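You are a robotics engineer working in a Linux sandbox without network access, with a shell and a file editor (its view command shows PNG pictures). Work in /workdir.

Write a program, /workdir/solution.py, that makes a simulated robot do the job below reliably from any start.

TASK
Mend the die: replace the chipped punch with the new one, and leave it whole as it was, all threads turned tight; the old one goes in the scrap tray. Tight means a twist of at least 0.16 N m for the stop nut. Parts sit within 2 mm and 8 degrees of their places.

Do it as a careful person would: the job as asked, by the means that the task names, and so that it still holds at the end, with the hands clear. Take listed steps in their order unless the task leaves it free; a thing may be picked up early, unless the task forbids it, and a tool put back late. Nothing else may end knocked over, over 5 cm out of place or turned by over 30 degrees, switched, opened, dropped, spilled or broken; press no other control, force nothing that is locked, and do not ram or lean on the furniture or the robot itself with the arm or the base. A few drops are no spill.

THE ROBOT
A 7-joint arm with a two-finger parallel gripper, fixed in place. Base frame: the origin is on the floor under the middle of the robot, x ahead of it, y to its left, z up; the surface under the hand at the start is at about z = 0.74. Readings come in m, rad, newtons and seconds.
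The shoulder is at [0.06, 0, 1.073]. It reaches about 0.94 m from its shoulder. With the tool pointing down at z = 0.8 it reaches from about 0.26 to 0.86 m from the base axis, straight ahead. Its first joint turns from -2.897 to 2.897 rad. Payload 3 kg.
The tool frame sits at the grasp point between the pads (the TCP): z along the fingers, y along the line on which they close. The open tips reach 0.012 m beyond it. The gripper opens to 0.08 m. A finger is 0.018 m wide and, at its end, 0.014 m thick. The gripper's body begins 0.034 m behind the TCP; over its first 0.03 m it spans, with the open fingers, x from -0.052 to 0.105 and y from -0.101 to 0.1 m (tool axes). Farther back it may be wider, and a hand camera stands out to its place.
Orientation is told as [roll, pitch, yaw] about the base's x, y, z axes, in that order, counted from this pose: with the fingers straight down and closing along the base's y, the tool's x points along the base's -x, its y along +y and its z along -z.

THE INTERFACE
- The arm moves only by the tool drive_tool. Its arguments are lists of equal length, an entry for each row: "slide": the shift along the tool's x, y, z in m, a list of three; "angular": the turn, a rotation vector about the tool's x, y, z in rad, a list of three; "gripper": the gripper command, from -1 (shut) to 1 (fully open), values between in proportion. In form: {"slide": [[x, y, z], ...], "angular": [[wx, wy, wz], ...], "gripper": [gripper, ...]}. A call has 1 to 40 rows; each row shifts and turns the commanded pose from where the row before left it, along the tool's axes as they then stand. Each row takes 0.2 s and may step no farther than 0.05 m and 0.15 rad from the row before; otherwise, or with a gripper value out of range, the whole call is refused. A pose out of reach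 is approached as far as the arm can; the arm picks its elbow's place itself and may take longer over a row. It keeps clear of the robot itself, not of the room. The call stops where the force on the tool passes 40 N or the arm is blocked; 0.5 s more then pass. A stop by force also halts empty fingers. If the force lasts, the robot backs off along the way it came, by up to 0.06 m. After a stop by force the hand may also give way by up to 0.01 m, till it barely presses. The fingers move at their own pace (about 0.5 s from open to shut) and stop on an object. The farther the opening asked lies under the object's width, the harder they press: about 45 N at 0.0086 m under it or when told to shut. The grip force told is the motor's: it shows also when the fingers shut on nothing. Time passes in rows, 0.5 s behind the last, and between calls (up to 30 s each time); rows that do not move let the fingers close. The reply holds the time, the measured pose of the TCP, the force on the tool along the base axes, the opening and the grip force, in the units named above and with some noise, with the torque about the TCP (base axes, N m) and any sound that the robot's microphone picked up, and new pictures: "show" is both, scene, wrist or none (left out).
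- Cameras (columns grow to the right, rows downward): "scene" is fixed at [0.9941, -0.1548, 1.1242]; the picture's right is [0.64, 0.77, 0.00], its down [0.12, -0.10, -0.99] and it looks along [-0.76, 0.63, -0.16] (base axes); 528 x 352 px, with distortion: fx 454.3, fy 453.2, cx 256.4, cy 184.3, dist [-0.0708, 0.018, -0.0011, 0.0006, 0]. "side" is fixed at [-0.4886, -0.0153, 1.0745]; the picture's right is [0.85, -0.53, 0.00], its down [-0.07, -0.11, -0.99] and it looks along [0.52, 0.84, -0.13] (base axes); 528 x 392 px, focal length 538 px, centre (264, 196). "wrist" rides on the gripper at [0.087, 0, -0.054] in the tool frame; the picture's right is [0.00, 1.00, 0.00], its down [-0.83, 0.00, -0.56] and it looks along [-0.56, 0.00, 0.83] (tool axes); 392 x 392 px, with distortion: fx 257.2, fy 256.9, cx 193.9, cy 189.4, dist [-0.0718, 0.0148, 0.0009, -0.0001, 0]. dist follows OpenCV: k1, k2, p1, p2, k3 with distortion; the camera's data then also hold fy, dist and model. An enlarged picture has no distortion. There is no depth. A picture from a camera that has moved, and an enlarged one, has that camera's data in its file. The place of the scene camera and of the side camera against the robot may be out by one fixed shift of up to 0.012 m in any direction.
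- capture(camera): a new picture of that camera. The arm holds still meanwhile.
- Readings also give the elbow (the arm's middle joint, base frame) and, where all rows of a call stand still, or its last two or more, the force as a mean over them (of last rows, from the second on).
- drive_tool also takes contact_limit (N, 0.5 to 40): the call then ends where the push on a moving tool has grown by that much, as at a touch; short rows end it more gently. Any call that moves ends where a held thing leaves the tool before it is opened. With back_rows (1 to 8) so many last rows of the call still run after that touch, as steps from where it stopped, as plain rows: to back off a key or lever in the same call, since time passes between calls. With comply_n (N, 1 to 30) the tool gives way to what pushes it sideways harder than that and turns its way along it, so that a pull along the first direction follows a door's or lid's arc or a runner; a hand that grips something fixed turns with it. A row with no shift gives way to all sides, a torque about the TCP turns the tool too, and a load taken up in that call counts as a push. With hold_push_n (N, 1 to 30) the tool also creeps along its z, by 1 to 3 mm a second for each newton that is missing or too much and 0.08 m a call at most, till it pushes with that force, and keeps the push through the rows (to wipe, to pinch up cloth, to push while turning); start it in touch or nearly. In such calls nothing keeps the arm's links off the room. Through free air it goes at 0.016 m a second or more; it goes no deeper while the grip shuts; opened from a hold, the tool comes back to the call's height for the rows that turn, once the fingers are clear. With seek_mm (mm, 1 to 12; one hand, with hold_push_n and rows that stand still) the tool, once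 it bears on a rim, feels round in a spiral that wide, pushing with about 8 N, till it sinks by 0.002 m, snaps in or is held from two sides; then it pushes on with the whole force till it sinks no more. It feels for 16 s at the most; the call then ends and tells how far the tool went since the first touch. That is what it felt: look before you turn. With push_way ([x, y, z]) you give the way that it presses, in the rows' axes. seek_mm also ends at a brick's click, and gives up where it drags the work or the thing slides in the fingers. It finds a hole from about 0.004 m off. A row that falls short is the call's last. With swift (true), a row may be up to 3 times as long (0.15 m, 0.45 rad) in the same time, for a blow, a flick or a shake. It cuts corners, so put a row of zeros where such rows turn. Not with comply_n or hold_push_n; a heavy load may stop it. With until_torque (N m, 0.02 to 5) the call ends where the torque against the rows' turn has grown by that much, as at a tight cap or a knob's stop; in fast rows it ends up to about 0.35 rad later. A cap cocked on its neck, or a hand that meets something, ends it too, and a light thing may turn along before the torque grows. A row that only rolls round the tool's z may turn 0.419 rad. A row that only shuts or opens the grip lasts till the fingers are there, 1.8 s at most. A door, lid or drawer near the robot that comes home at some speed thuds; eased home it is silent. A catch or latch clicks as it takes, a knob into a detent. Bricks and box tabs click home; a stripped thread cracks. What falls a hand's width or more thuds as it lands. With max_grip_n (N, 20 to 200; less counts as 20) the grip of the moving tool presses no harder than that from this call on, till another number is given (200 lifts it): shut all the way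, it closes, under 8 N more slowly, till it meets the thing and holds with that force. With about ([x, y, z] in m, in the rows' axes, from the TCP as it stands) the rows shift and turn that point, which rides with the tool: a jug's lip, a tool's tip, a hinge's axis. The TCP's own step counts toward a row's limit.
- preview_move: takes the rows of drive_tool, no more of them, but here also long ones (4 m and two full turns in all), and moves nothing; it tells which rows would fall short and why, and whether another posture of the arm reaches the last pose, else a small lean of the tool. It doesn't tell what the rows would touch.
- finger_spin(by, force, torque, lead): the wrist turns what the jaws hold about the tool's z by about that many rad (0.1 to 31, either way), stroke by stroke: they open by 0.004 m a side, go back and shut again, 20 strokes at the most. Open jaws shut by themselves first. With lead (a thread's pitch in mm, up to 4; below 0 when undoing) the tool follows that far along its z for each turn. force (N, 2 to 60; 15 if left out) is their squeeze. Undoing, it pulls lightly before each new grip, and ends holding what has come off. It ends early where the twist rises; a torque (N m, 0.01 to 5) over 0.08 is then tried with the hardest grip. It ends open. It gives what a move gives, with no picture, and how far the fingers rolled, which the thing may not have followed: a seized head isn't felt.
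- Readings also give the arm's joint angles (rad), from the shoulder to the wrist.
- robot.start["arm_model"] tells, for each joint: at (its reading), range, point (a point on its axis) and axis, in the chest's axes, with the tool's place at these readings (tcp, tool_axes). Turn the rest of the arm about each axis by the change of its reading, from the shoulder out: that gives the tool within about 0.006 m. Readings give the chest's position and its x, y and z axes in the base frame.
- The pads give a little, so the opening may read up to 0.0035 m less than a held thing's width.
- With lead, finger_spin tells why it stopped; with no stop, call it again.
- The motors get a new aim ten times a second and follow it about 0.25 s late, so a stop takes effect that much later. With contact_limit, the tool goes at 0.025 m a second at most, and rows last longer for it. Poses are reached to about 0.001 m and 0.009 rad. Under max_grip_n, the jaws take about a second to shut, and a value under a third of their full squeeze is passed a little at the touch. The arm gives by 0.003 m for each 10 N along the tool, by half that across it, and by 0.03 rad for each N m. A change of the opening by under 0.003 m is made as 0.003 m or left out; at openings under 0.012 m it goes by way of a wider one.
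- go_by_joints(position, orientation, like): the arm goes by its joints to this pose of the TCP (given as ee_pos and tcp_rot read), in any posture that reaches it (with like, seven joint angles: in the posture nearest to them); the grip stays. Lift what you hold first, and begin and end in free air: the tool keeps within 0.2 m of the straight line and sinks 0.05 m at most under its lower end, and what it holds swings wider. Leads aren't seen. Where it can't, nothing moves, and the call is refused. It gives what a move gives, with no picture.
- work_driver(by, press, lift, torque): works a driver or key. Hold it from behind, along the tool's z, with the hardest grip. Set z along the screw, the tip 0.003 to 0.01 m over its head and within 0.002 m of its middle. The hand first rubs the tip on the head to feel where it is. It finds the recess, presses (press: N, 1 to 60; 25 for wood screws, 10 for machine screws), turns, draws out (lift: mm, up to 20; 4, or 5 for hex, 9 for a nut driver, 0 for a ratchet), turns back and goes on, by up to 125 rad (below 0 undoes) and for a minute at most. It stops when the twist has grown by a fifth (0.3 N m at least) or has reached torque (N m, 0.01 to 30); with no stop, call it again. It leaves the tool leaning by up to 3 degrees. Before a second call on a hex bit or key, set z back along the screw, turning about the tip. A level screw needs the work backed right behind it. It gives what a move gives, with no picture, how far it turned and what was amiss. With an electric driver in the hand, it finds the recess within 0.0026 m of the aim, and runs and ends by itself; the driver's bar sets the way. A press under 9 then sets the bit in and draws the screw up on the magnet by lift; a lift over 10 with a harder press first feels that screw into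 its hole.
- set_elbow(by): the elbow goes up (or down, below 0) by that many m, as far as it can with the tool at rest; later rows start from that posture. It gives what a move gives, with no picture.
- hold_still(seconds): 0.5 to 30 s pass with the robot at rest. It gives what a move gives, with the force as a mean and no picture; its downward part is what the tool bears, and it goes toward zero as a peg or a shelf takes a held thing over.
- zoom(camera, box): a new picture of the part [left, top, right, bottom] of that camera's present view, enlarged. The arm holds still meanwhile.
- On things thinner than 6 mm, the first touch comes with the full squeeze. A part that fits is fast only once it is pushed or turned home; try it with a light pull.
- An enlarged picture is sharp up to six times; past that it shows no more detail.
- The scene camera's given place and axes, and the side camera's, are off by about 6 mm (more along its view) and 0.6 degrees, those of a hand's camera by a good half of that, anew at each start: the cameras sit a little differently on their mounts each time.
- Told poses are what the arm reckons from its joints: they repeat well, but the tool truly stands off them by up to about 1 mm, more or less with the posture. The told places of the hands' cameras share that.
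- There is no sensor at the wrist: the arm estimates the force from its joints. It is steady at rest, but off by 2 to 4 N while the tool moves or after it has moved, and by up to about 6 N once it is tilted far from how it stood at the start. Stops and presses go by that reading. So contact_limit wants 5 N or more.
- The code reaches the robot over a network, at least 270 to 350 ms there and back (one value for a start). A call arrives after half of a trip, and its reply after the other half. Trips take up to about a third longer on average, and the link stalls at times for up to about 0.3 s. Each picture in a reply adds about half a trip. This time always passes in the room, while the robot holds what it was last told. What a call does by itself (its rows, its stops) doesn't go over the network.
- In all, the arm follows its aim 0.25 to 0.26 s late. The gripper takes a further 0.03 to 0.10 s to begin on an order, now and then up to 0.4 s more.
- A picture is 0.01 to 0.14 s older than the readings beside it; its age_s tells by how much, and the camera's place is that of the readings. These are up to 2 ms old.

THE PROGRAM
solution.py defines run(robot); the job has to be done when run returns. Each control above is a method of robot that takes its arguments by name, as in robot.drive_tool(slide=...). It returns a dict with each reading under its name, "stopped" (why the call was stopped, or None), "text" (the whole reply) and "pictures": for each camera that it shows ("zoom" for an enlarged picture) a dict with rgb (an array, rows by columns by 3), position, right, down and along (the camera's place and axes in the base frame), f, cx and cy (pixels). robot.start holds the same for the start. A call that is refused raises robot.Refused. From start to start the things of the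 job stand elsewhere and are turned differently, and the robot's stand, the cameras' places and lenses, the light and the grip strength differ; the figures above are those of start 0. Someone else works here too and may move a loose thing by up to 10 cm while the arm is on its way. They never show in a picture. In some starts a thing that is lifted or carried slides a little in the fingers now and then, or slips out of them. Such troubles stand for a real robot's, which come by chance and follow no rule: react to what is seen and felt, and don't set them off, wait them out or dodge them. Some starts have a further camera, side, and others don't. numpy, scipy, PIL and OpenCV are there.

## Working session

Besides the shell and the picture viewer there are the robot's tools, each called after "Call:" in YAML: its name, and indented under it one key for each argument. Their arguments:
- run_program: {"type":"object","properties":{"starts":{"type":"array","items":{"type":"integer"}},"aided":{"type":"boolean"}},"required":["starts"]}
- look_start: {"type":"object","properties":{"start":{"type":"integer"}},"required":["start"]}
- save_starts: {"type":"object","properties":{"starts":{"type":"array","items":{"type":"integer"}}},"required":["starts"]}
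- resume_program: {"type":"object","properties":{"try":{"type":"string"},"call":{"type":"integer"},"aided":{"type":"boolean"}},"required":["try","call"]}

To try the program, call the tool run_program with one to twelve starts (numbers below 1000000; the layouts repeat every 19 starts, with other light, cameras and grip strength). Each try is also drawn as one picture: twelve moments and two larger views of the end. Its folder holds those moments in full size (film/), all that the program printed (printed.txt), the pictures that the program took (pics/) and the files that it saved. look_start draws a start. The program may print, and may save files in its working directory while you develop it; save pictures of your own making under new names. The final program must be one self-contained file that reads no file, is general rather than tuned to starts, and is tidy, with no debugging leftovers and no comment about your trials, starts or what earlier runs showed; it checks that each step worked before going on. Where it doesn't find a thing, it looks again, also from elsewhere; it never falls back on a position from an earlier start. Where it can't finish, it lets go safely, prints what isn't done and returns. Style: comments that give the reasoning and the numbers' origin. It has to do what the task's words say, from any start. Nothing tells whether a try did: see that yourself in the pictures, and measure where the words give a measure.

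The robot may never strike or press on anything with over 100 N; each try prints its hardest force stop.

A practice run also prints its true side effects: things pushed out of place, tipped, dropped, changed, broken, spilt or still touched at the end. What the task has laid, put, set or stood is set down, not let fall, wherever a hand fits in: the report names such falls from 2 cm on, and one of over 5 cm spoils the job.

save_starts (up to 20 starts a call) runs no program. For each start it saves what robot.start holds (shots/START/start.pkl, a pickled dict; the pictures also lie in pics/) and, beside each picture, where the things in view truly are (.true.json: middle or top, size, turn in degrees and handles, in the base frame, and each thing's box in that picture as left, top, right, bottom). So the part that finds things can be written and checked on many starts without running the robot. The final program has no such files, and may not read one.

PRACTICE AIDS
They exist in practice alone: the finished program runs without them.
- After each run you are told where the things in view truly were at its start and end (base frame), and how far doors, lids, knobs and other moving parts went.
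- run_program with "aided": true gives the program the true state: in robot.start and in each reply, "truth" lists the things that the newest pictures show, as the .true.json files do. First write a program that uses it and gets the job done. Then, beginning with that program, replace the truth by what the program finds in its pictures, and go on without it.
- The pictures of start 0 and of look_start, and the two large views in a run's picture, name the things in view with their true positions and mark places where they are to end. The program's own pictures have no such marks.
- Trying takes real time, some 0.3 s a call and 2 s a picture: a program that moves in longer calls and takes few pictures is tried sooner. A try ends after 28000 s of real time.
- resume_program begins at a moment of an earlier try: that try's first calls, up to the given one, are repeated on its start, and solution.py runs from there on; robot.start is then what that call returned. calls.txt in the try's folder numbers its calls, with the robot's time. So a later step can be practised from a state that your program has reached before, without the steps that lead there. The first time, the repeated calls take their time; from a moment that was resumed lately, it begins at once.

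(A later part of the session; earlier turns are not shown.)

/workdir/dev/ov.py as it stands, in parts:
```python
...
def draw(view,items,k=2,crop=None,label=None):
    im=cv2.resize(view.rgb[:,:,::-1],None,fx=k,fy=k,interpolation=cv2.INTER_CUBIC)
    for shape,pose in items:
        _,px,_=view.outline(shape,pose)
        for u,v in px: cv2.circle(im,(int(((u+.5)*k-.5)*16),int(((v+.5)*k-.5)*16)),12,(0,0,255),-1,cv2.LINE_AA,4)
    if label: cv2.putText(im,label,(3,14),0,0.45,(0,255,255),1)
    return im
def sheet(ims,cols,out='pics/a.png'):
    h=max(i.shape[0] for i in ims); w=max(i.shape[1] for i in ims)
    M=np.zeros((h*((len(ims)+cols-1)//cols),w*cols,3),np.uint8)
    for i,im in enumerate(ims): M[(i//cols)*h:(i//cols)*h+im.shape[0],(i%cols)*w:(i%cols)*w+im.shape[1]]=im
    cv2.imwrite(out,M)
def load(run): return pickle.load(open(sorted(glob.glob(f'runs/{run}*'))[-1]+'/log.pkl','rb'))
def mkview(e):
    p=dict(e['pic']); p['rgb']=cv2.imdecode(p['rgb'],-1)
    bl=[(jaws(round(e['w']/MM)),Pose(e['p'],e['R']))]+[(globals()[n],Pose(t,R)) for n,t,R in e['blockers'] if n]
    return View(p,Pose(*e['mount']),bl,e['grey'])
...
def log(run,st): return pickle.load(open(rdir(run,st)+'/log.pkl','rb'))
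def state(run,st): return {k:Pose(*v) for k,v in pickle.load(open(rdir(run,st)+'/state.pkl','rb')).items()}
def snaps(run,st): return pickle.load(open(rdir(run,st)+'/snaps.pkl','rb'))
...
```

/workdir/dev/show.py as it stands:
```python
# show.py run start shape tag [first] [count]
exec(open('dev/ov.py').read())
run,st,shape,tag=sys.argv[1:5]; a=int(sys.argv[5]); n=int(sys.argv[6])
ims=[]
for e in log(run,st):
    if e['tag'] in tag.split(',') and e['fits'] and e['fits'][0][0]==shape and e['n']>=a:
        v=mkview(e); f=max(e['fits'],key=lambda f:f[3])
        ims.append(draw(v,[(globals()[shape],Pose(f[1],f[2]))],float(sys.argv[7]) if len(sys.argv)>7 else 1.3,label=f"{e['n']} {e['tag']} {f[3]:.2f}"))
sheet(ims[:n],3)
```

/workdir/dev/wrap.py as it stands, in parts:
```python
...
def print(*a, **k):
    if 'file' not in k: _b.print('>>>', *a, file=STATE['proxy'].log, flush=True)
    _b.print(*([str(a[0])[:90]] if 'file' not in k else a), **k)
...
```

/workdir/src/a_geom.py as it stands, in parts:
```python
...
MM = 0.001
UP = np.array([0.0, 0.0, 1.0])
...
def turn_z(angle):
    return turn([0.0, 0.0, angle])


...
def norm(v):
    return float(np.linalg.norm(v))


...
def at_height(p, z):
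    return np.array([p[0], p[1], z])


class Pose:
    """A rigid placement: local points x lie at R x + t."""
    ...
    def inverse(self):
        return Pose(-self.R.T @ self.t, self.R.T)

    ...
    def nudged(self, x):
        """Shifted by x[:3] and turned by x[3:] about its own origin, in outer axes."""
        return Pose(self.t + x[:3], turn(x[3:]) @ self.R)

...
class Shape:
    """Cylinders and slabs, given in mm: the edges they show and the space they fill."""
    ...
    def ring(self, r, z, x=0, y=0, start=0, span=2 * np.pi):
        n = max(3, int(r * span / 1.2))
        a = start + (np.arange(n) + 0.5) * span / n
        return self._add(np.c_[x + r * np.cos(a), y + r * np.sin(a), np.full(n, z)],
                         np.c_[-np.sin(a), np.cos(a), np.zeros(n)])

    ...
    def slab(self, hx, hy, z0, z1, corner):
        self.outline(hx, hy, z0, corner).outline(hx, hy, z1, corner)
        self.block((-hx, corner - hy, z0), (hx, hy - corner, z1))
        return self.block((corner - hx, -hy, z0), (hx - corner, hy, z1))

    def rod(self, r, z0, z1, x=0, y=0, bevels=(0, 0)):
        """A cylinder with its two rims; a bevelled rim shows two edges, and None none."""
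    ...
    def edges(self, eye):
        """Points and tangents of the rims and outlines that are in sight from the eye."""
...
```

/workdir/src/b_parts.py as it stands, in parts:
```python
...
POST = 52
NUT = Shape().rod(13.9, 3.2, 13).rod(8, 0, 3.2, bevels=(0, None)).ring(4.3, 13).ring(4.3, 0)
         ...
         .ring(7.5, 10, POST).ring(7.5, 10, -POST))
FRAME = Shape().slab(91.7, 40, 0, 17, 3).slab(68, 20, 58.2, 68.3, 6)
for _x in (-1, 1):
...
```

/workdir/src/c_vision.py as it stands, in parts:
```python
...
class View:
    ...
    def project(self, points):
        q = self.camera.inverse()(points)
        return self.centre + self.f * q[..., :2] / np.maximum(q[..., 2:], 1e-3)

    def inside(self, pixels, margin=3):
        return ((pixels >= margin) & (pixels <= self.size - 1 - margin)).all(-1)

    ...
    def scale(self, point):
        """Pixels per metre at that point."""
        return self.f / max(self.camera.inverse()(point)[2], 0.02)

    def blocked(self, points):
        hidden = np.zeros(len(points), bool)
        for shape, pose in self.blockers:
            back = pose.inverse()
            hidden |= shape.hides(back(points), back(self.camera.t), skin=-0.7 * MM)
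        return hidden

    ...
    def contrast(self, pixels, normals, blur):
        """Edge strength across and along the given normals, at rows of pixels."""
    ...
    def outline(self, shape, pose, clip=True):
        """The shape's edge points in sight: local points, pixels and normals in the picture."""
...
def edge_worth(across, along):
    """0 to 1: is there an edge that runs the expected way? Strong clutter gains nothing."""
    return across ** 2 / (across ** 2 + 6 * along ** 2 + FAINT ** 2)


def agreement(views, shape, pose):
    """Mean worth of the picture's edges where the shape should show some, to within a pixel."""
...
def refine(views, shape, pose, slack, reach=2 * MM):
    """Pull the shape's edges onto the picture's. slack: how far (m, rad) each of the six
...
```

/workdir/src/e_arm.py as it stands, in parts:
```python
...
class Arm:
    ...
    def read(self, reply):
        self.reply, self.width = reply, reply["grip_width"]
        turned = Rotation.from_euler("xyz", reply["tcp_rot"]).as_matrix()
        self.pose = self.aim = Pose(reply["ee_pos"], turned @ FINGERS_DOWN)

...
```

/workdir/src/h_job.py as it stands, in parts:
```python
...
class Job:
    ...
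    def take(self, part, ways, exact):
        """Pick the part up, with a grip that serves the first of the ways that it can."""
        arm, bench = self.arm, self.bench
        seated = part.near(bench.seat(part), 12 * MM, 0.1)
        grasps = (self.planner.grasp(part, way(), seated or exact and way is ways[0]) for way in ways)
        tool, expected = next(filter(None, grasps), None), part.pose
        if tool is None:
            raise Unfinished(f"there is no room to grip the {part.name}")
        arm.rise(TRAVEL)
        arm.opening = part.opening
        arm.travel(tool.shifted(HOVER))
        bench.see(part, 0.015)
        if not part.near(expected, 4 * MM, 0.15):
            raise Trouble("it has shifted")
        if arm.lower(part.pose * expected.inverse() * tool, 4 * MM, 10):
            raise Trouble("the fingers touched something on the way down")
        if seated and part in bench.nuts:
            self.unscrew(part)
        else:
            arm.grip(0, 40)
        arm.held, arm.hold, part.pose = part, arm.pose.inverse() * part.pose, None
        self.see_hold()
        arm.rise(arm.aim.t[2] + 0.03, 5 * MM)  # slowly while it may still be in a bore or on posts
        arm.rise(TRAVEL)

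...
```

View /workdir/pics/a.png

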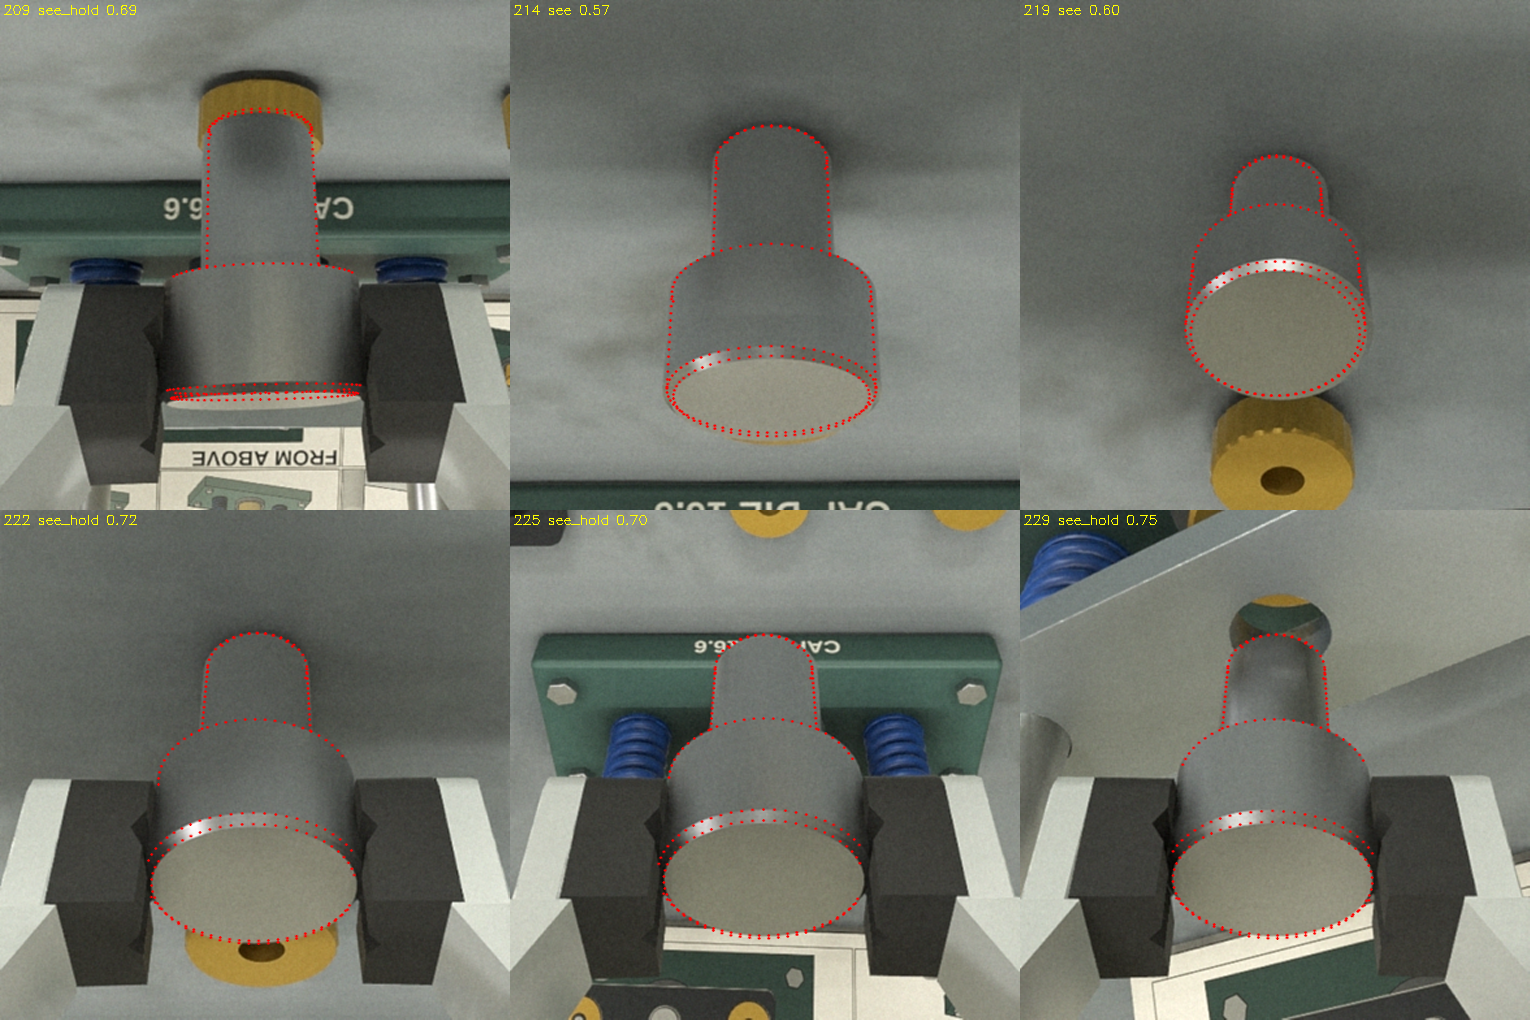

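```bash
cd /workdir && cat > dev/dims.py <<'E'
exec(open('dev/ov.py').read())
name=sys.argv[1]; shape=globals()[name]; runs=sys.argv[2].split(',')
data=[]
for r in runs:
  for d in sorted(glob.glob(f'runs/{r}_start*')):
    L=pickle.load(open(d+'/log.pkl','rb')); die=Pose(*pickle.load(open(d+'/state.pkl','rb'))['die'])
    for e in L:
        if e['tag'] in('see','see_hold') and e['fits'] and e['fits'][0][0]==name:
            f=e['fits'][0]; p=Pose(f[1],f[2])
            if f[3]<0.55 or p.tilt>0.06: continue
            ontable=abs(p.t[2]-die.t[2])<0.004
            if ontable: p=Pose(at_height(p.t,die.t[2]),turn_z(p.heading))
            v=mkview(e)
            if ontable: p=refine([v],shape,p,(.005,.005,0,0,0,0),2*MM)
            data.append([v,p,ontable])
print(len(data),sum(d[2] for d in data))
feats={}
def feat(pt,tg):
    r=np.hypot(pt[0],pt[1])/MM
    if name=='PLATE' and r>10.5:
        if abs(np.hypot(abs(pt[0])-POST*MM,pt[1])-7.5*MM)<1e-4 and abs(pt[2]-.01)<1e-5: return ('hole',10)
        return ('side' if abs(pt[1])>0.0199 else 'end',round(pt[2]/MM,1))
    return (round(r,1),'wall') if abs(tg[2])>.9 else (round(r,1),round(pt[2]/MM,1))
def radial(pt,k):
    if k[0]=='hole': d=np.array([pt[0]-np.sign(pt[0])*POST*MM,pt[1],0])
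    elif k[0]=='side': d=np.array([0,pt[1],0])
    elif k[0]=='end': d=np.array([pt[0],0,0])
    else: d=np.array([pt[0],pt[1],0])
    return d/norm(d)
corr={}
for it in range(6):
    blocks=[]
    for v,p,on in data:
        pts,tg=shape.edges(p.inverse()(v.camera.t)); ks=[feat(a,b) for a,b in zip(pts,tg)]
        for k in ks: feats.setdefault(k,len(feats)); corr.setdefault(k,np.zeros(2))
        rad=np.array([radial(a,k) for a,k in zip(pts,ks)]); c=np.array([corr[k] for k in ks])
        pts=pts+rad*c[:,:1]+UP*c[:,1:]
        px=v.project(p(pts)); al=v.project(p(pts+1e-4*tg))-px; nr=al[:,::-1]*[1,-1]/np.linalg.norm(al,axis=1,keepdims=True)
        keep=v.inside(px)&~v.blocked(p(pts)); pts,px,nr,rad=pts[keep],px[keep],nr[keep],rad[keep]; ids=np.array([feats[k] for k,q in zip(ks,keep) if q])
        span=max(2,(0.8 if it<2 else 0.4)*MM*v.scale(p.t)); off=np.arange(-np.ceil(span)-1,np.ceil(span)+1.1,.5)
        ac,alo=v.contrast(px[:,None]+off[None,:,None]*nr[:,None],nr[:,None],1.0)
        a,b,c=ac[:,:-2],ac[:,1:-1],ac[:,2:]; wo=edge_worth(ac,alo)[:,1:-1]*((b>=a)&(b>c))
        be=(wo*b**.3*np.exp(-(off[1:-1]/span)**2)).argmax(1); i=np.arange(len(pts)); a,b,c=a[i,be],b[i,be],c[i,be]
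        want=off[1:-1][be]+(.25*(a-c)/np.minimum(a-2*b+c,-1e-9)).clip(-.5,.5); w=wo[i,be]**2/(1+(want/(.4*span))**2)**2
        free=([0,1] if on else [0,1,2,3,4])+([5] if name=='PLATE' else [])
        Jp=np.column_stack([((v.project(p.nudged(1e-5*np.eye(6)[k])(pts))-px)*nr).sum(1)/1e-5 for k in free])
        Jr=((v.project(p(pts+1e-5*rad))-px)*nr).sum(1)/1e-5; Jz=((v.project(p(pts+1e-5*UP))-px)*nr).sum(1)/1e-5
        blocks.append((Jp,Jr,Jz,ids,want,w,free))
    F=len(feats); H=np.eye(2*F)*(2/MM)**2; g=-H@np.array([corr[k] for k in feats]).ravel(); keepb=[]
    for k,i in feats.items():
        if k[1] in(0,0.0,0.2,'wall'): H[2*i+1,2*i+1]*=1e6
    for Jp,Jr,Jz,ids,want,w,free in blocks:
        Jf=np.zeros((len(w),2*F)); Jf[np.arange(len(w)),2*ids]=Jr; Jf[np.arange(len(w)),2*ids+1]=Jz
        A=Jp.T@(w[:,None]*Jp)+np.diag([(2/(.005 if k<3 else .02))**2 for k in free]); B=Jp.T@(w[:,None]*Jf); gp=Jp.T@(w*want)
        H+=Jf.T@(w[:,None]*Jf)-B.T@np.linalg.solve(A,B); g+=Jf.T@(w*want)-B.T@np.linalg.solve(A,gp); keepb.append((A,B,gp,free))
    x=np.linalg.solve(H,g)
    for k,i in feats.items(): corr[k]=corr[k]+x[2*i:2*i+2]
    for d,(A,B,gp,free) in zip(data,keepb):
        y=np.zeros(6); y[free]=np.linalg.solve(A,gp-B@x); d[1]=d[1].nudged(y)
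for k,i in feats.items():
    W=np.concatenate([b[5][b[3]==i] for b in blocks])
    if len(W): print(k,np.round(corr[k]/MM,2),len(W),round(W.mean(),2))
E
for n in PUNCH NUT PAD PLATE; do echo $n; python dev/dims.py $n 017; done
```

```text
PUNCH
97 19
(np.float64(12.5), np.float64(22.0)) [ 0.56 -0.24] 2090 0.42
(np.float64(11.7), np.float64(36.0)) [ 0.3  -0.15] 5515 0.38
(np.float64(12.5), np.float64(35.2)) [ 0.61 -0.23] 5066 0.32
(np.float64(6.7), np.float64(0.0)) [0.74 0.  ] 746 0.5
(np.float64(7.5), np.float64(0.8)) [ 0.47 -0.05] 1556 0.44
(np.float64(12.5), 'wall') [0.55 0.  ] 688 0.35
(np.float64(7.5), 'wall') [0.51 0.  ] 1736 0.45
NUT
102 26
(np.float64(13.9), np.float64(3.2)) [-0.11  0.41] 3194 0.46
(np.float64(13.9), np.float64(13.0)) [-0.47  0.74] 6497 0.68
(np.float64(4.3), np.float64(13.0)) [-0.08  0.75] 2244 0.86
(np.float64(13.9), 'wall') [ 0.11 -0.  ] 738 0.72
PAD
55 15
(np.float64(17.0), np.float64(0.0)) [0.1 0. ] 2170 0.79
(np.float64(16.2), np.float64(12.0)) [0.27 0.13] 4115 0.58
(np.float64(17.0), np.float64(11.2)) [0.12 0.35] 4164 0.57
(np.float64(17.0), 'wall') [0.09 0.  ] 484 0.59
PLATE
54 14
('side', np.float64(0.2)) [-0.53 -0.  ] 2754 0.84
('end', np.float64(0.2)) [-0.71  0.  ] 648 0.26
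('side', np.float64(10.1)) [-0.16  0.44] 4280 0.47
('end', np.float64(10.1)) [-0.18  0.36] 2403 0.77
(np.float64(10.0), np.float64(10.0)) [-0.24  0.35] 1369 0.73
(np.float64(8.7), np.float64(34.0)) [0.17 0.05] 2430 0.38
(np.float64(10.0), np.float64(32.7)) [-0.19  0.73] 2797 0.19
('hole', 10) [-0.39  0.54] 2861 0.64
(np.float64(10.0), 'wall') [-0.07 -0.  ] 1086 0.7
```

```bash
cd /workdir && python - <<'E'
import pickle
L=pickle.load(open('runs/017_start42/log.pkl','rb'))
seen=set()
for e in L:
    for t in e['truth'] or []:
        k=(t['name'],str(t.get('size')),str(t.get('foot_top_z')))
        if k not in seen and t.get('tilt',0)<3:
            seen.add(k); print(k)
E
python dev/show.py 017 42 NUT see,see_hold,onto_nut 325 6
```

```text
('die ring', '[0.036, 0.036, 0.022]', '[0.758, 0.78]')
('die spring', '[0.025, 0.025, 0.04]', '[0.758, 0.798]')
('punch plate', '[0.136, 0.04, 0.01]', '[0.798, 0.808]')
('backing pad', '[0.034, 0.034, 0.012]', '[0.818, 0.83]')
('shank plate', '[0.136, 0.04, 0.034]', '[0.83, 0.863]')
('stop nut', '[0.028, 0.028, 0.013]', '[0.841, 0.854]')
('chipped punch', '[0.026, 0.025, 0.036]', '[0.786, 0.822]')
('die scrap', '[0.104, 0.084]', 'None')
('punch stand', '[0.116, 0.05, 0.022]', '[0.74, 0.762]')
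('scrap tray', '[0.11, 0.09, 0.03]', '[0.74, 0.77]')
('die leaflet', '[0.42, 0.193, 0.265]', '[0.74, 1.005]')
('stop nut', '[0.028, 0.028, 0.013]', '[0.844, 0.857]')
('stop nut', '[0.028, 0.028, 0.013]', '[0.847, 0.86]')
('stop nut', '[0.028, 0.028, 0.013]', '[0.853, 0.866]')
('stop nut', '[0.028, 0.028, 0.013]', '[0.912, 0.925]')
('stop nut', '[0.028, 0.028, 0.013]', '[0.912, 0.926]')
('stop nut', '[0.028, 0.028, 0.013]', '[0.769, 0.782]')
('stop nut', '[0.028, 0.028, 0.013]', '[0.74, 0.753]')
('stop nut', '[0.028, 0.028, 0.013]', '[0.854, 0.867]')
('stop nut', '[0.028, 0.028, 0.013]', '[0.911, 0.924]')
('stop nut', '[0.028, 0.028, 0.013]', '[0.771, 0.784]')
('shank plate', '[0.136, 0.04, 0.034]', '[0.83, 0.864]')
('shank plate', '[0.136, 0.04, 0.034]', '[0.9, 0.934]')
('shank plate', '[0.136, 0.04, 0.034]', '[0.901, 0.934]')
('shank plate', '[0.136, 0.04, 0.034]', '[0.769, 0.803]')
('shank plate', '[0.136, 0.04, 0.034]', '[0.74, 0.774]')
('backing pad', '[0.034, 0.034, 0.012]', '[0.912, 0.924]')
('backing pad', '[0.034, 0.034, 0.012]', '[0.911, 0.923]')
('backing pad', '[0.034, 0.034, 0.012]', '[0.769, 0.781]')
('backing pad', '[0.034, 0.034, 0.012]', '[0.74, 0.752]')
('chipped punch', '[0.026, 0.025, 0.036]', '[0.888, 0.924]')
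('chipped punch', '[0.026, 0.025, 0.036]', '[0.887, 0.924]')
('chipped punch', '[0.026, 0.025, 0.036]', '[0.771, 0.808]')
('chipped punch', '[0.026, 0.025, 0.036]', '[0.744, 0.78]')
('punch', '[0.026, 0.025, 0.036]', '[0.74, 0.776]')
('punch', '[0.026, 0.025, 0.036]', '[0.888, 0.924]')
('punch', '[0.026, 0.025, 0.036]', '[0.813, 0.85]')
('punch', '[0.026, 0.025, 0.036]', '[0.786, 0.822]')
('backing pad', '[0.034, 0.034, 0.012]', '[0.908, 0.92]')
('backing pad', '[0.034, 0.034, 0.012]', '[0.77, 0.782]')
('backing pad', '[0.034, 0.034, 0.012]', '[0.91, 0.922]')
('backing pad', '[0.034, 0.034, 0.012]', '[0.846, 0.858]')
('backing pad', '[0.034, 0.034, 0.012]', '[0.846, 0.859]')
('shank plate', '[0.136, 0.04, 0.034]', '[0.86, 0.893]')
('shank plate', '[0.136, 0.04, 0.034]', '[0.86, 0.894]')
('stop nut', '[0.028, 0.028, 0.013]', '[0.879, 0.892]')
('stop nut', '[0.028, 0.028, 0.013]', '[0.848, 0.861]')
('stop nut', '[0.028, 0.028, 0.013]', '[0.845, 0.858]')
('stop nut', '[0.028, 0.028, 0.013]', '[0.842, 0.855]')
('stop nut', '[0.028, 0.028, 0.013]', '[0.909, 0.923]')
('stop nut', '[0.028, 0.028, 0.013]', '[0.877, 0.891]')
```

View /workdir/pics/a.png

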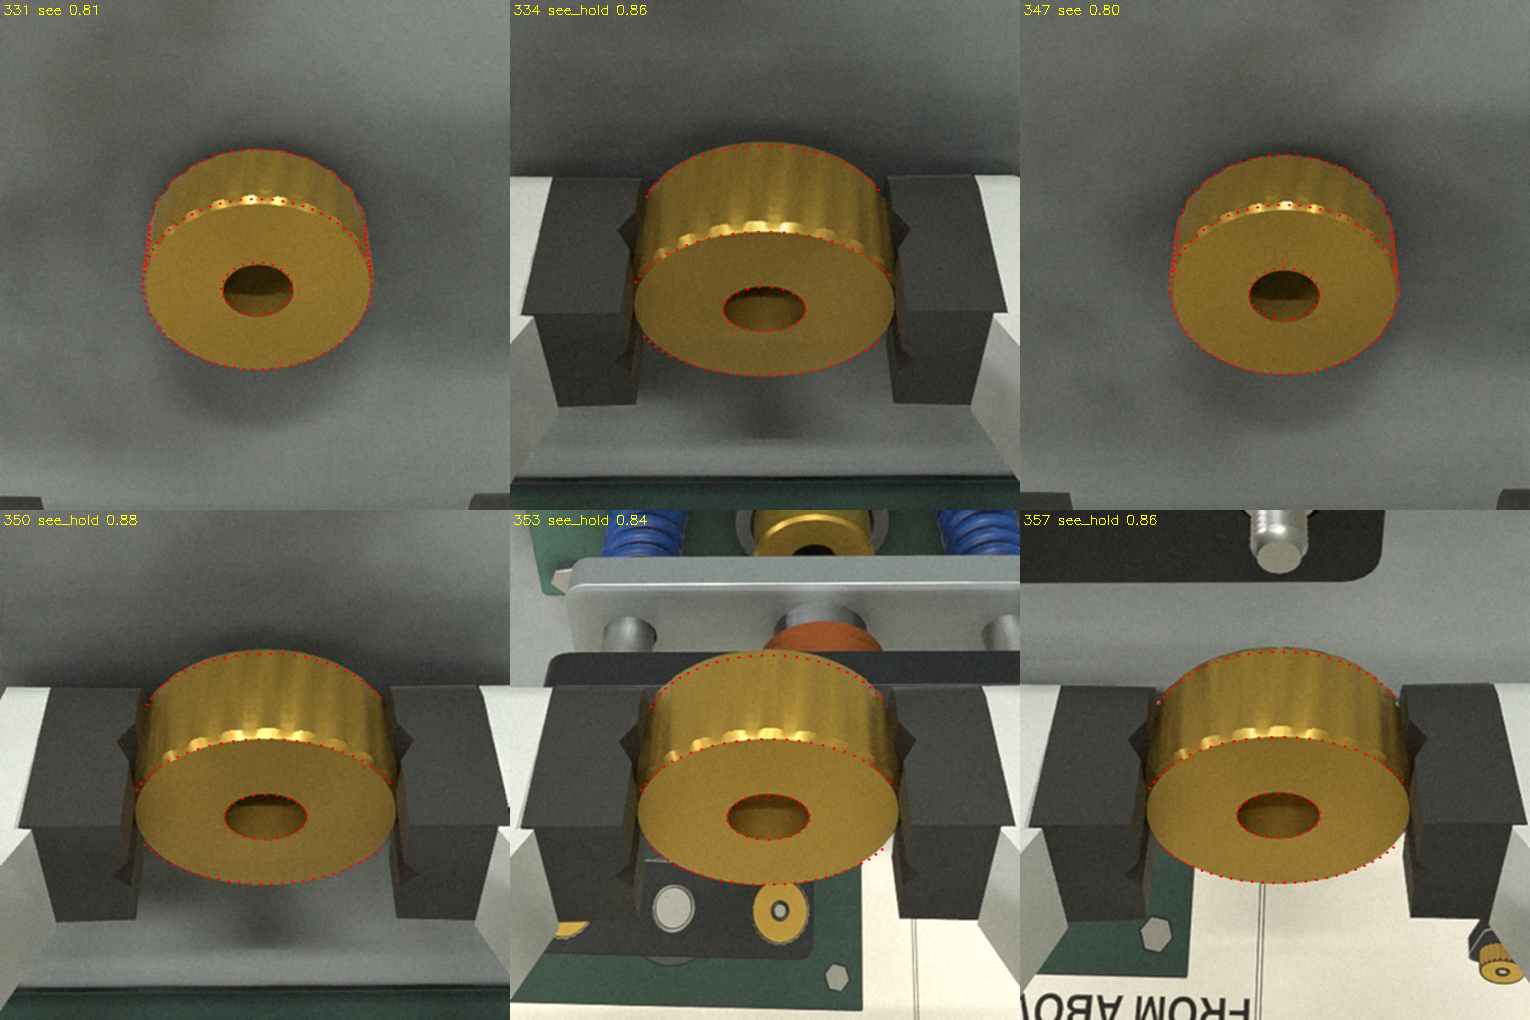

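```bash
cd /workdir && python - <<'E'
s=open('src/b_parts.py').read()
a=s.index('NUT = '); b=s.index('FRAME = ')
s=s[:a]+'''NUT = Shape().rod(14, 3, 13, bevels=(0, 0.55)).rod(8, 0, 3, bevels=(0, None)).ring(4.25, 13).ring(4.25, 0)
PAD = Shape().rod(17, 0, 12, bevels=(0, 0.6)).ring(13.5, 0)
PUNCH = Shape().rod(13, 22, 36, bevels=(0, 1)).rod(8, 0, 22, bevels=(0.6, None))
PLATE = (Shape().slab(68, 20, 0, 10, 6).rod(10, 10, 34, bevels=(0, 1))
         .ring(7.25, 10, POST).ring(7.25, 10, -POST))
'''+s[b:]
open('src/b_parts.py','w').write(s)
s=open('dev/dims.py').read()
s=s.replace("free=([0,1] if on else","free=([0,1,2] if on else").replace("np.diag([(2/(.005 if k<3 else .02))**2 for k in free])","np.diag([(2/(.005 if k<3 else .005))**2 for k in free])")
s=s.replace("-7.5*MM)<1e-4","-7.25*MM)<1e-4").replace("if k[1] in(0,0.0,0.2,'wall')","if k[1] in(0,0.0,3,'wall')")
s=s.replace("            data.append([v,p,ontable])","            data.append([v,p,ontable,die.t[2]])").replace("for v,p,on in data:","for v,p,on,_ in data:")
s=s.replace("print(k,np.round","print(*k,np.round")
s+="z=np.array([d[1].t[2]-d[3] for d in data if d[2]])/MM; print('z on table',z.mean().round(2),z.std().round(2))\n"
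open('dev/dims.py','w').write(s)
E
for n in PUNCH NUT PAD PLATE; do echo $n; python dev/dims.py $n 017; done
```

```text
PUNCH
97 19
13.0 22.0 [ 0.03 -0.65] 2183 0.44
12.0 36.0 [-0.03 -0.6 ] 5612 0.39
13.0 35.0 [ 0.05 -0.5 ] 5312 0.39
7.4 0.0 [0.35 0.  ] 1003 0.44
8.0 0.6 [-0.03 -0.24] 1737 0.42
13.0 wall [ 0.02 -0.  ] 754 0.6
8.0 wall [ 0. -0.] 1700 0.51
z on table 0.93 0.6
NUT
102 26
14.0 3.0 [-0.07 -0.  ] 3200 0.46
13.4 13.0 [0.06 0.09] 6261 0.67
14.0 12.4 [-0.03  0.23] 6273 0.26
4.2 13.0 [-0.01  0.09] 2041 0.84
4.3 13.0 [-0.    0.11] 98 0.88
14.0 wall [0.11 0.  ] 738 0.72
z on table 0.05 0.39
PAD
55 15
17.0 0.0 [ 0.02 -0.  ] 2163 0.8
16.4 12.0 [-0.02  0.04] 4207 0.58
17.0 11.4 [0.04 0.06] 4181 0.59
17.0 wall [ 0.01 -0.  ] 484 0.59
z on table 0.57 0.2
PLATE
54 14
side 0.0 [-0.31 -0.  ] 2754 0.84
end 0.0 [-0.63  0.  ] 648 0.38
side 10.0 [-0.15 -0.02] 4280 0.47
end 10.0 [-0.22 -0.07] 2403 0.79
10.0 10.0 [-0.23 -0.15] 1363 0.74
9.0 34.0 [-0.14 -0.48] 2538 0.38
10.0 33.0 [-0.31  0.01] 2808 0.21
hole 10 [-0.15  0.  ] 2717 0.67
10.0 wall [-0.08 -0.  ] 1126 0.67
z on table 0.6 0.23
```

```bash
cd /workdir && python - <<'E'
s=open('src/b_parts.py').read()
a=s.index('NUT = '); b=s.index('FRAME = ')
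s=s[:a]+'''NUT = Shape().rod(13.95, 3, 13, bevels=(0, 0.5)).rod(8, 0, 3, bevels=(0, None)).ring(4.25, 13).ring(4.25, 0)
PAD = Shape().rod(17, 0, 12, bevels=(0, 0.6)).ring(13.5, 0)
PUNCH = Shape().rod(13, 22, 36, bevels=(0, 1)).rod(8, 0, 22, bevels=(1, None))
PLATE = (Shape().slab(67.8, 19.8, 0, 10, 6).rod(9.9, 10, 33.6, bevels=(0, 1))
         .ring(7.1, 10, POST).ring(7.1, 10, -POST))
'''+s[b:]
open('src/b_parts.py','w').write(s)
E
cat > dev/t10.py <<'E'
exec(open('dev/ov.py').read())
import collections
res=collections.defaultdict(list)
for d in sorted(glob.glob('runs/017_start*')):
    L=pickle.load(open(d+'/log.pkl','rb')); die=Pose(*pickle.load(open(d+'/state.pkl','rb'))['die']); prev=None
    for e in L:
        if e['tag'] in('see','see_hold') and e['fits']:
            f=e['fits'][0]; p=Pose(f[1],f[2]); sh=globals()[f[0]]
            if f[3]<0.5 or p.tilt>0.06: prev=None; continue
            v=mkview(e); tool=Pose(e['p'],e['R'])
            if e['tag']=='see':
                p=Pose(p.t,turn_z(p.heading)); sl=(.005,.005,.002,0,0,.05*(f[0]=='PLATE'))
            else: sl=(.003,.003,.003,.01,.01,.05*(f[0]=='PLATE'))
            if prev and e['tag']=='see_hold' and prev[0]==f[0]: p=Pose(p.t,prev[2].R if prev[1]=='see' else (tool*prev[3]).R)
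            p=refine([v],sh,refine([v],sh,p,sl,2*MM),sl,MM); sc=agreement([v],sh,p)
            hold=tool.inverse()*p; z=(p.t[2]-die.t[2])/MM
            res[f[0],e['tag'],'score'].append([sc])
            if e['tag']=='see':
                for lv in (0,4,46,78,90,101):
                    if abs(z-lv)<2: res[f[0],'see z',lv].append([z-lv])
            elif prev and prev[0]==f[0]:
                if prev[1]=='see' and abs(p.t[2]-prev[2].t[2])<0.003: res[f[0],'grip-see',0].append(tool.R.T@(p.t-prev[2].t)/MM)
                elif prev[1]=='see_hold': res[f[0],'hold-hold',0].append((hold.t-prev[3].t)/MM)
            prev=(f[0],e['tag'],p,hold)
for k in sorted(res,key=str):
    a=np.array(res[k]); print(k,len(a),'mean',a.mean(0).round(2),'sd',a.std(0).round(2),'min/max',a.min(0).round(2),a.max(0).round(2))
E
python dev/t10.py
```

```text
('NUT', 'grip-see', 0) 5 mean [ 0.33  0.36 -0.44] sd [0.16 0.58 0.14] min/max [ 0.19 -0.44 -0.58] [ 0.58  1.06 -0.21]
('NUT', 'hold-hold', 0) 40 mean [-0.02 -0.01  0.02] sd [0.22 0.3  0.63] min/max [-0.61 -0.82 -0.77] [0.39 0.58 3.36]
('NUT', 'see z', 0) 21 mean [0.48] sd [0.29] min/max [-0.06] [0.88]
('NUT', 'see z', 101) 16 mean [0.36] sd [0.21] min/max [-0.14] [0.65]
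('NUT', 'see', 'score') 41 mean [0.84] sd [0.02] min/max [0.81] [0.87]
('NUT', 'see_hold', 'score') 61 mean [0.84] sd [0.02] min/max [0.76] [0.88]
('PAD', 'grip-see', 0) 11 mean [ 0.26 -0.02 -0.23] sd [0.2  0.3  0.13] min/max [-0.15 -0.6  -0.46] [ 0.49  0.39 -0.01]
('PAD', 'hold-hold', 0) 22 mean [-0.08 -0.02 -0.06] sd [0.27 0.17 0.3 ] min/max [-0.62 -0.49 -0.62] [0.42 0.23 0.56]
('PAD', 'see z', 0) 12 mean [0.7] sd [0.21] min/max [0.27] [0.92]
('PAD', 'see z', 78) 10 mean [0.48] sd [0.22] min/max [0.14] [0.86]
('PAD', 'see', 'score') 22 mean [0.92] sd [0.01] min/max [0.9] [0.95]
('PAD', 'see_hold', 'score') 33 mean [0.88] sd [0.02] min/max [0.81] [0.92]
('PLATE', 'grip-see', 0) 11 mean [-0.04  0.08 -0.17] sd [0.2  0.36 0.15] min/max [-0.39 -0.56 -0.4 ] [0.3  0.96 0.1 ]
('PLATE', 'hold-hold', 0) 22 mean [ 0.04 -0.05  0.03] sd [0.29 0.31 0.22] min/max [-0.73 -0.79 -0.41] [0.48 0.53 0.61]
('PLATE', 'see z', 0) 11 mean [0.54] sd [0.23] min/max [-0.02] [0.81]
('PLATE', 'see z', 90) 10 mean [0.37] sd [0.16] min/max [0.16] [0.65]
('PLATE', 'see', 'score') 21 mean [0.84] sd [0.03] min/max [0.78] [0.89]
('PLATE', 'see_hold', 'score') 33 mean [0.84] sd [0.02] min/max [0.81] [0.87]
('PUNCH', 'grip-see', 0) 17 mean [ 0.04  0.2  -0.13] sd [0.25 0.52 0.2 ] min/max [-0.36 -1.13 -0.46] [0.45 1.02 0.28]
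('PUNCH', 'hold-hold', 0) 50 mean [-0.06 -0.03  0.01] sd [0.38 0.24 0.4 ] min/max [-0.94 -0.72 -0.81] [0.97 0.51 0.84]
('PUNCH', 'see z', 0) 15 mean [0.82] sd [0.24] min/max [0.41] [1.31]
('PUNCH', 'see z', 4) 6 mean [0.87] sd [0.22] min/max [0.47] [1.13]
('PUNCH', 'see z', 46) 12 mean [0.54] sd [0.21] min/max [0.23] [0.98]
('PUNCH', 'see', 'score') 33 mean [0.81] sd [0.06] min/max [0.71] [0.91]
('PUNCH', 'see_hold', 'score') 68 mean [0.78] sd [0.05] min/max [0.67] [0.86]
```

```bash
cd /workdir && cat > dev/t11.py <<'E'
exec(open('dev/ov.py').read())
import collections
FR=FRAME
def mk(top,base,hx,hy):
    F=Shape().slab(91.7,40,0,base,3).slab(hx,hy,58,top,6)
    for x in(-1,1):
        F.rod(7,68,101,x*POST,bevels=(None,0)).rod(4,101,114,x*POST,bevels=(None,.8)); F.cylinders.append(np.array([x*POST,0,17,58,12.5])*MM)
        F.ring(5.5,22,x*80,27).ring(5.5,22,x*80,-27)
    F.cylinders.append(np.array([0,0,17,40,18])*MM); return F
ims=[]
for d in sorted(glob.glob('runs/017_start*')):
    L=pickle.load(open(d+'/log.pkl','rb'))
    for e in L:
        if e['tag']=='sight_die' and d.endswith('42'):
            v=mkview(e); f=e['fits'][0]; ims.append(draw(v,[(FRAME,Pose(f[1],f[2]))],2,label=f"{e['n']} {f[3]:.2f}"))
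sheet([ims[0],ims[2]],2)
E
python dev/t11.py
```

```text
(no output)
```

View /workdir/pics/a.png

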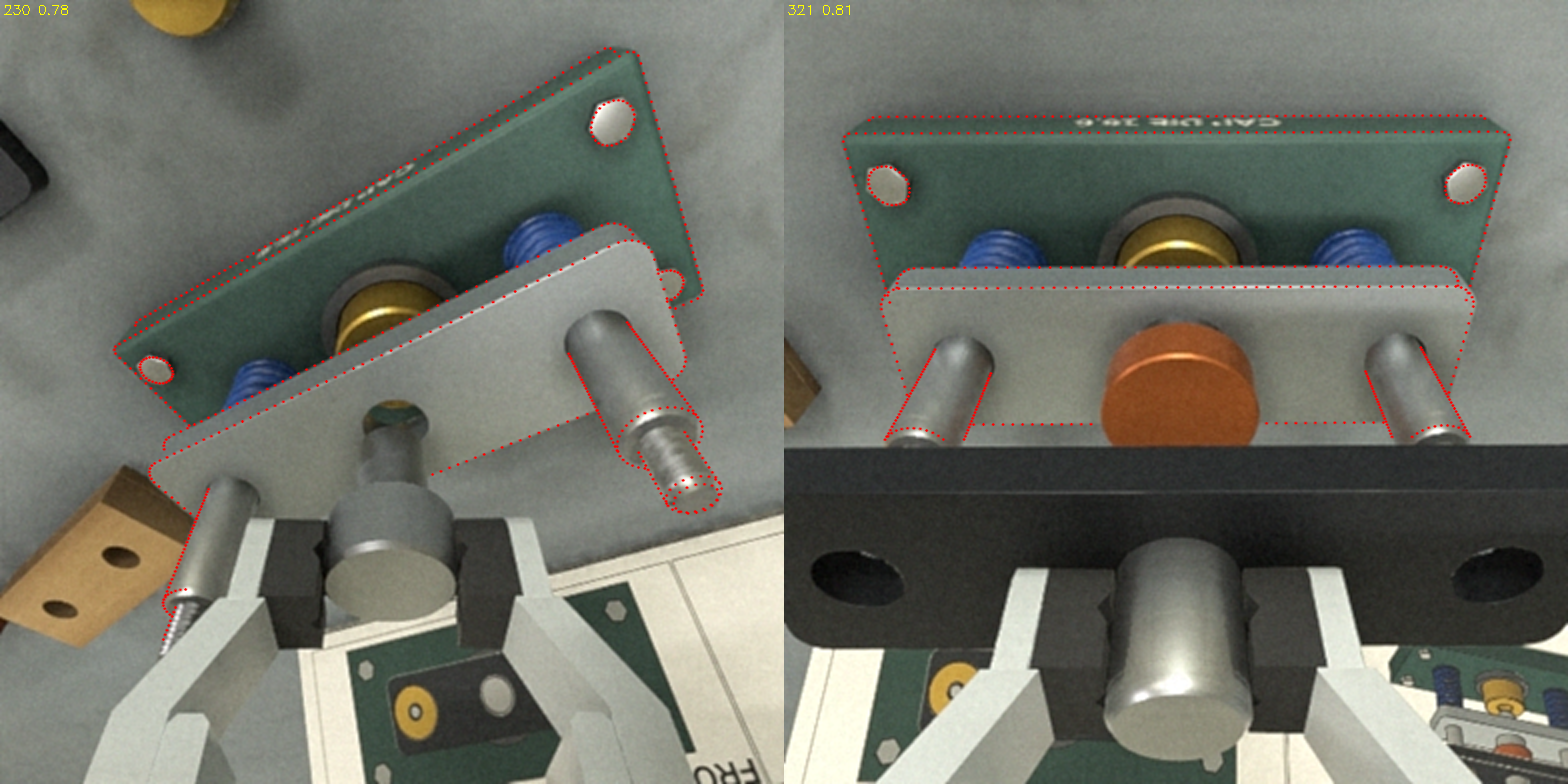

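```bash
cd /workdir && python - <<'E'
s=open('src/b_parts.py').read()
s=s.replace("FRAME = Shape().slab(91.7, 40, 0, 17, 3).slab(68, 20, 58.2, 68.3, 6)","FRAME = Shape().slab(92, 40, 0, 16.5, 3).outline(90.5, 38.5, 18, 2).slab(67.8, 19.8, 58, 68, 6)")
open('src/b_parts.py','w').write(s)
s=open('dev/dims.py').read()
a=s.index("        if e['tag'] in('see'"); b=s.index("print(len(data)")
s=s[:a]+'''        if e['tag'] in('sight_die','measure_die') and e['fits'] and e['fits'][0][3]>.6:
            f=e['fits'][0]; p=Pose(f[1],f[2]); v=mkview(e)
            if e['tag']=='measure_die':
                if len(data)%2 and len(data)>60: continue
                v.blockers+=[(sh,p*Pose([x*MM,0,z*MM])) for sh,x,z in((PAD,0,78),(PLATE,0,90),(NUT,52,101),(NUT,-52,101),(PUNCH,0,46))]
            data.append([v,p,False,die.t[2]])
'''+s[b:]
a=s.index("def feat"); b=s.index("corr={}")
s=s[:a]+'''def feat(pt,tg):
    q=np.abs(pt)/MM; r=np.hypot(q[0]-POST,q[1]); z=round(q[2],1)
    if z==22: return ('bolt',z)
    if r<7.5 and z>68.1: return ('post',round(r,1),'wall') if abs(tg[2])>.9 else ('post',round(r,1),z)
    return ('side' if abs(tg[0])>.7 else 'end',z)
def radial(pt,k):
    if k[0]=='post': d=np.array([pt[0]-np.sign(pt[0])*POST*MM,pt[1],0])
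    elif k[0]=='bolt': d=np.array([pt[0]-np.sign(pt[0])*80*MM,pt[1]-np.sign(pt[1])*27*MM,0])
    elif k[0]=='side': d=np.array([0,pt[1],0])
    else: d=np.array([pt[0],0,0])
    return d/norm(d)
'''+s[b:]
s=s.replace("if name=='PLATE' else []","if 1 else []").replace("if k[1] in(0,0.0,3,'wall')","if k[-1] in(0,0.0,'wall')").replace("(.005 if k<3 else .005)","(.005 if k<3 else .02)")
s=s[:s.index("z=np.array([d[1]")]
open('dev/dimsF.py','w').write(s)
E
python dev/dimsF.py FRAME 017
```

```text
61 0
side 0.0 [-0.32 -0.  ] 4097 0.42
end 0.0 [0.13 0.  ] 97 0.29
side 16.5 [-0.39 -0.1 ] 4906 0.42
end 16.5 [-0.27  0.03] 2569 0.65
side 18.0 [-0.6   1.14] 4856 0.2
end 18.0 [ 0.87 -0.83] 2563 0.42
side 58.0 [0.32 0.08] 3374 0.61
end 58.0 [0.15 0.03] 503 0.33
side 68.0 [ 0.32 -0.24] 3745 0.37
end 68.0 [ 0.25 -0.02] 1069 0.47
post 7.0 101.0 [-0.33 -0.74] 752 0.11
post 3.2 114.0 [-0.27 -0.07] 1470 0.6
post 4.0 113.2 [ 0.1  -0.24] 399 0.1
bolt 22.0 [ 0.04 -0.23] 4357 0.44
post 7.0 wall [-0.01 -0.  ] 1752 0.39
post 4.0 wall [-0.15 -0.  ] 582 0.28
```

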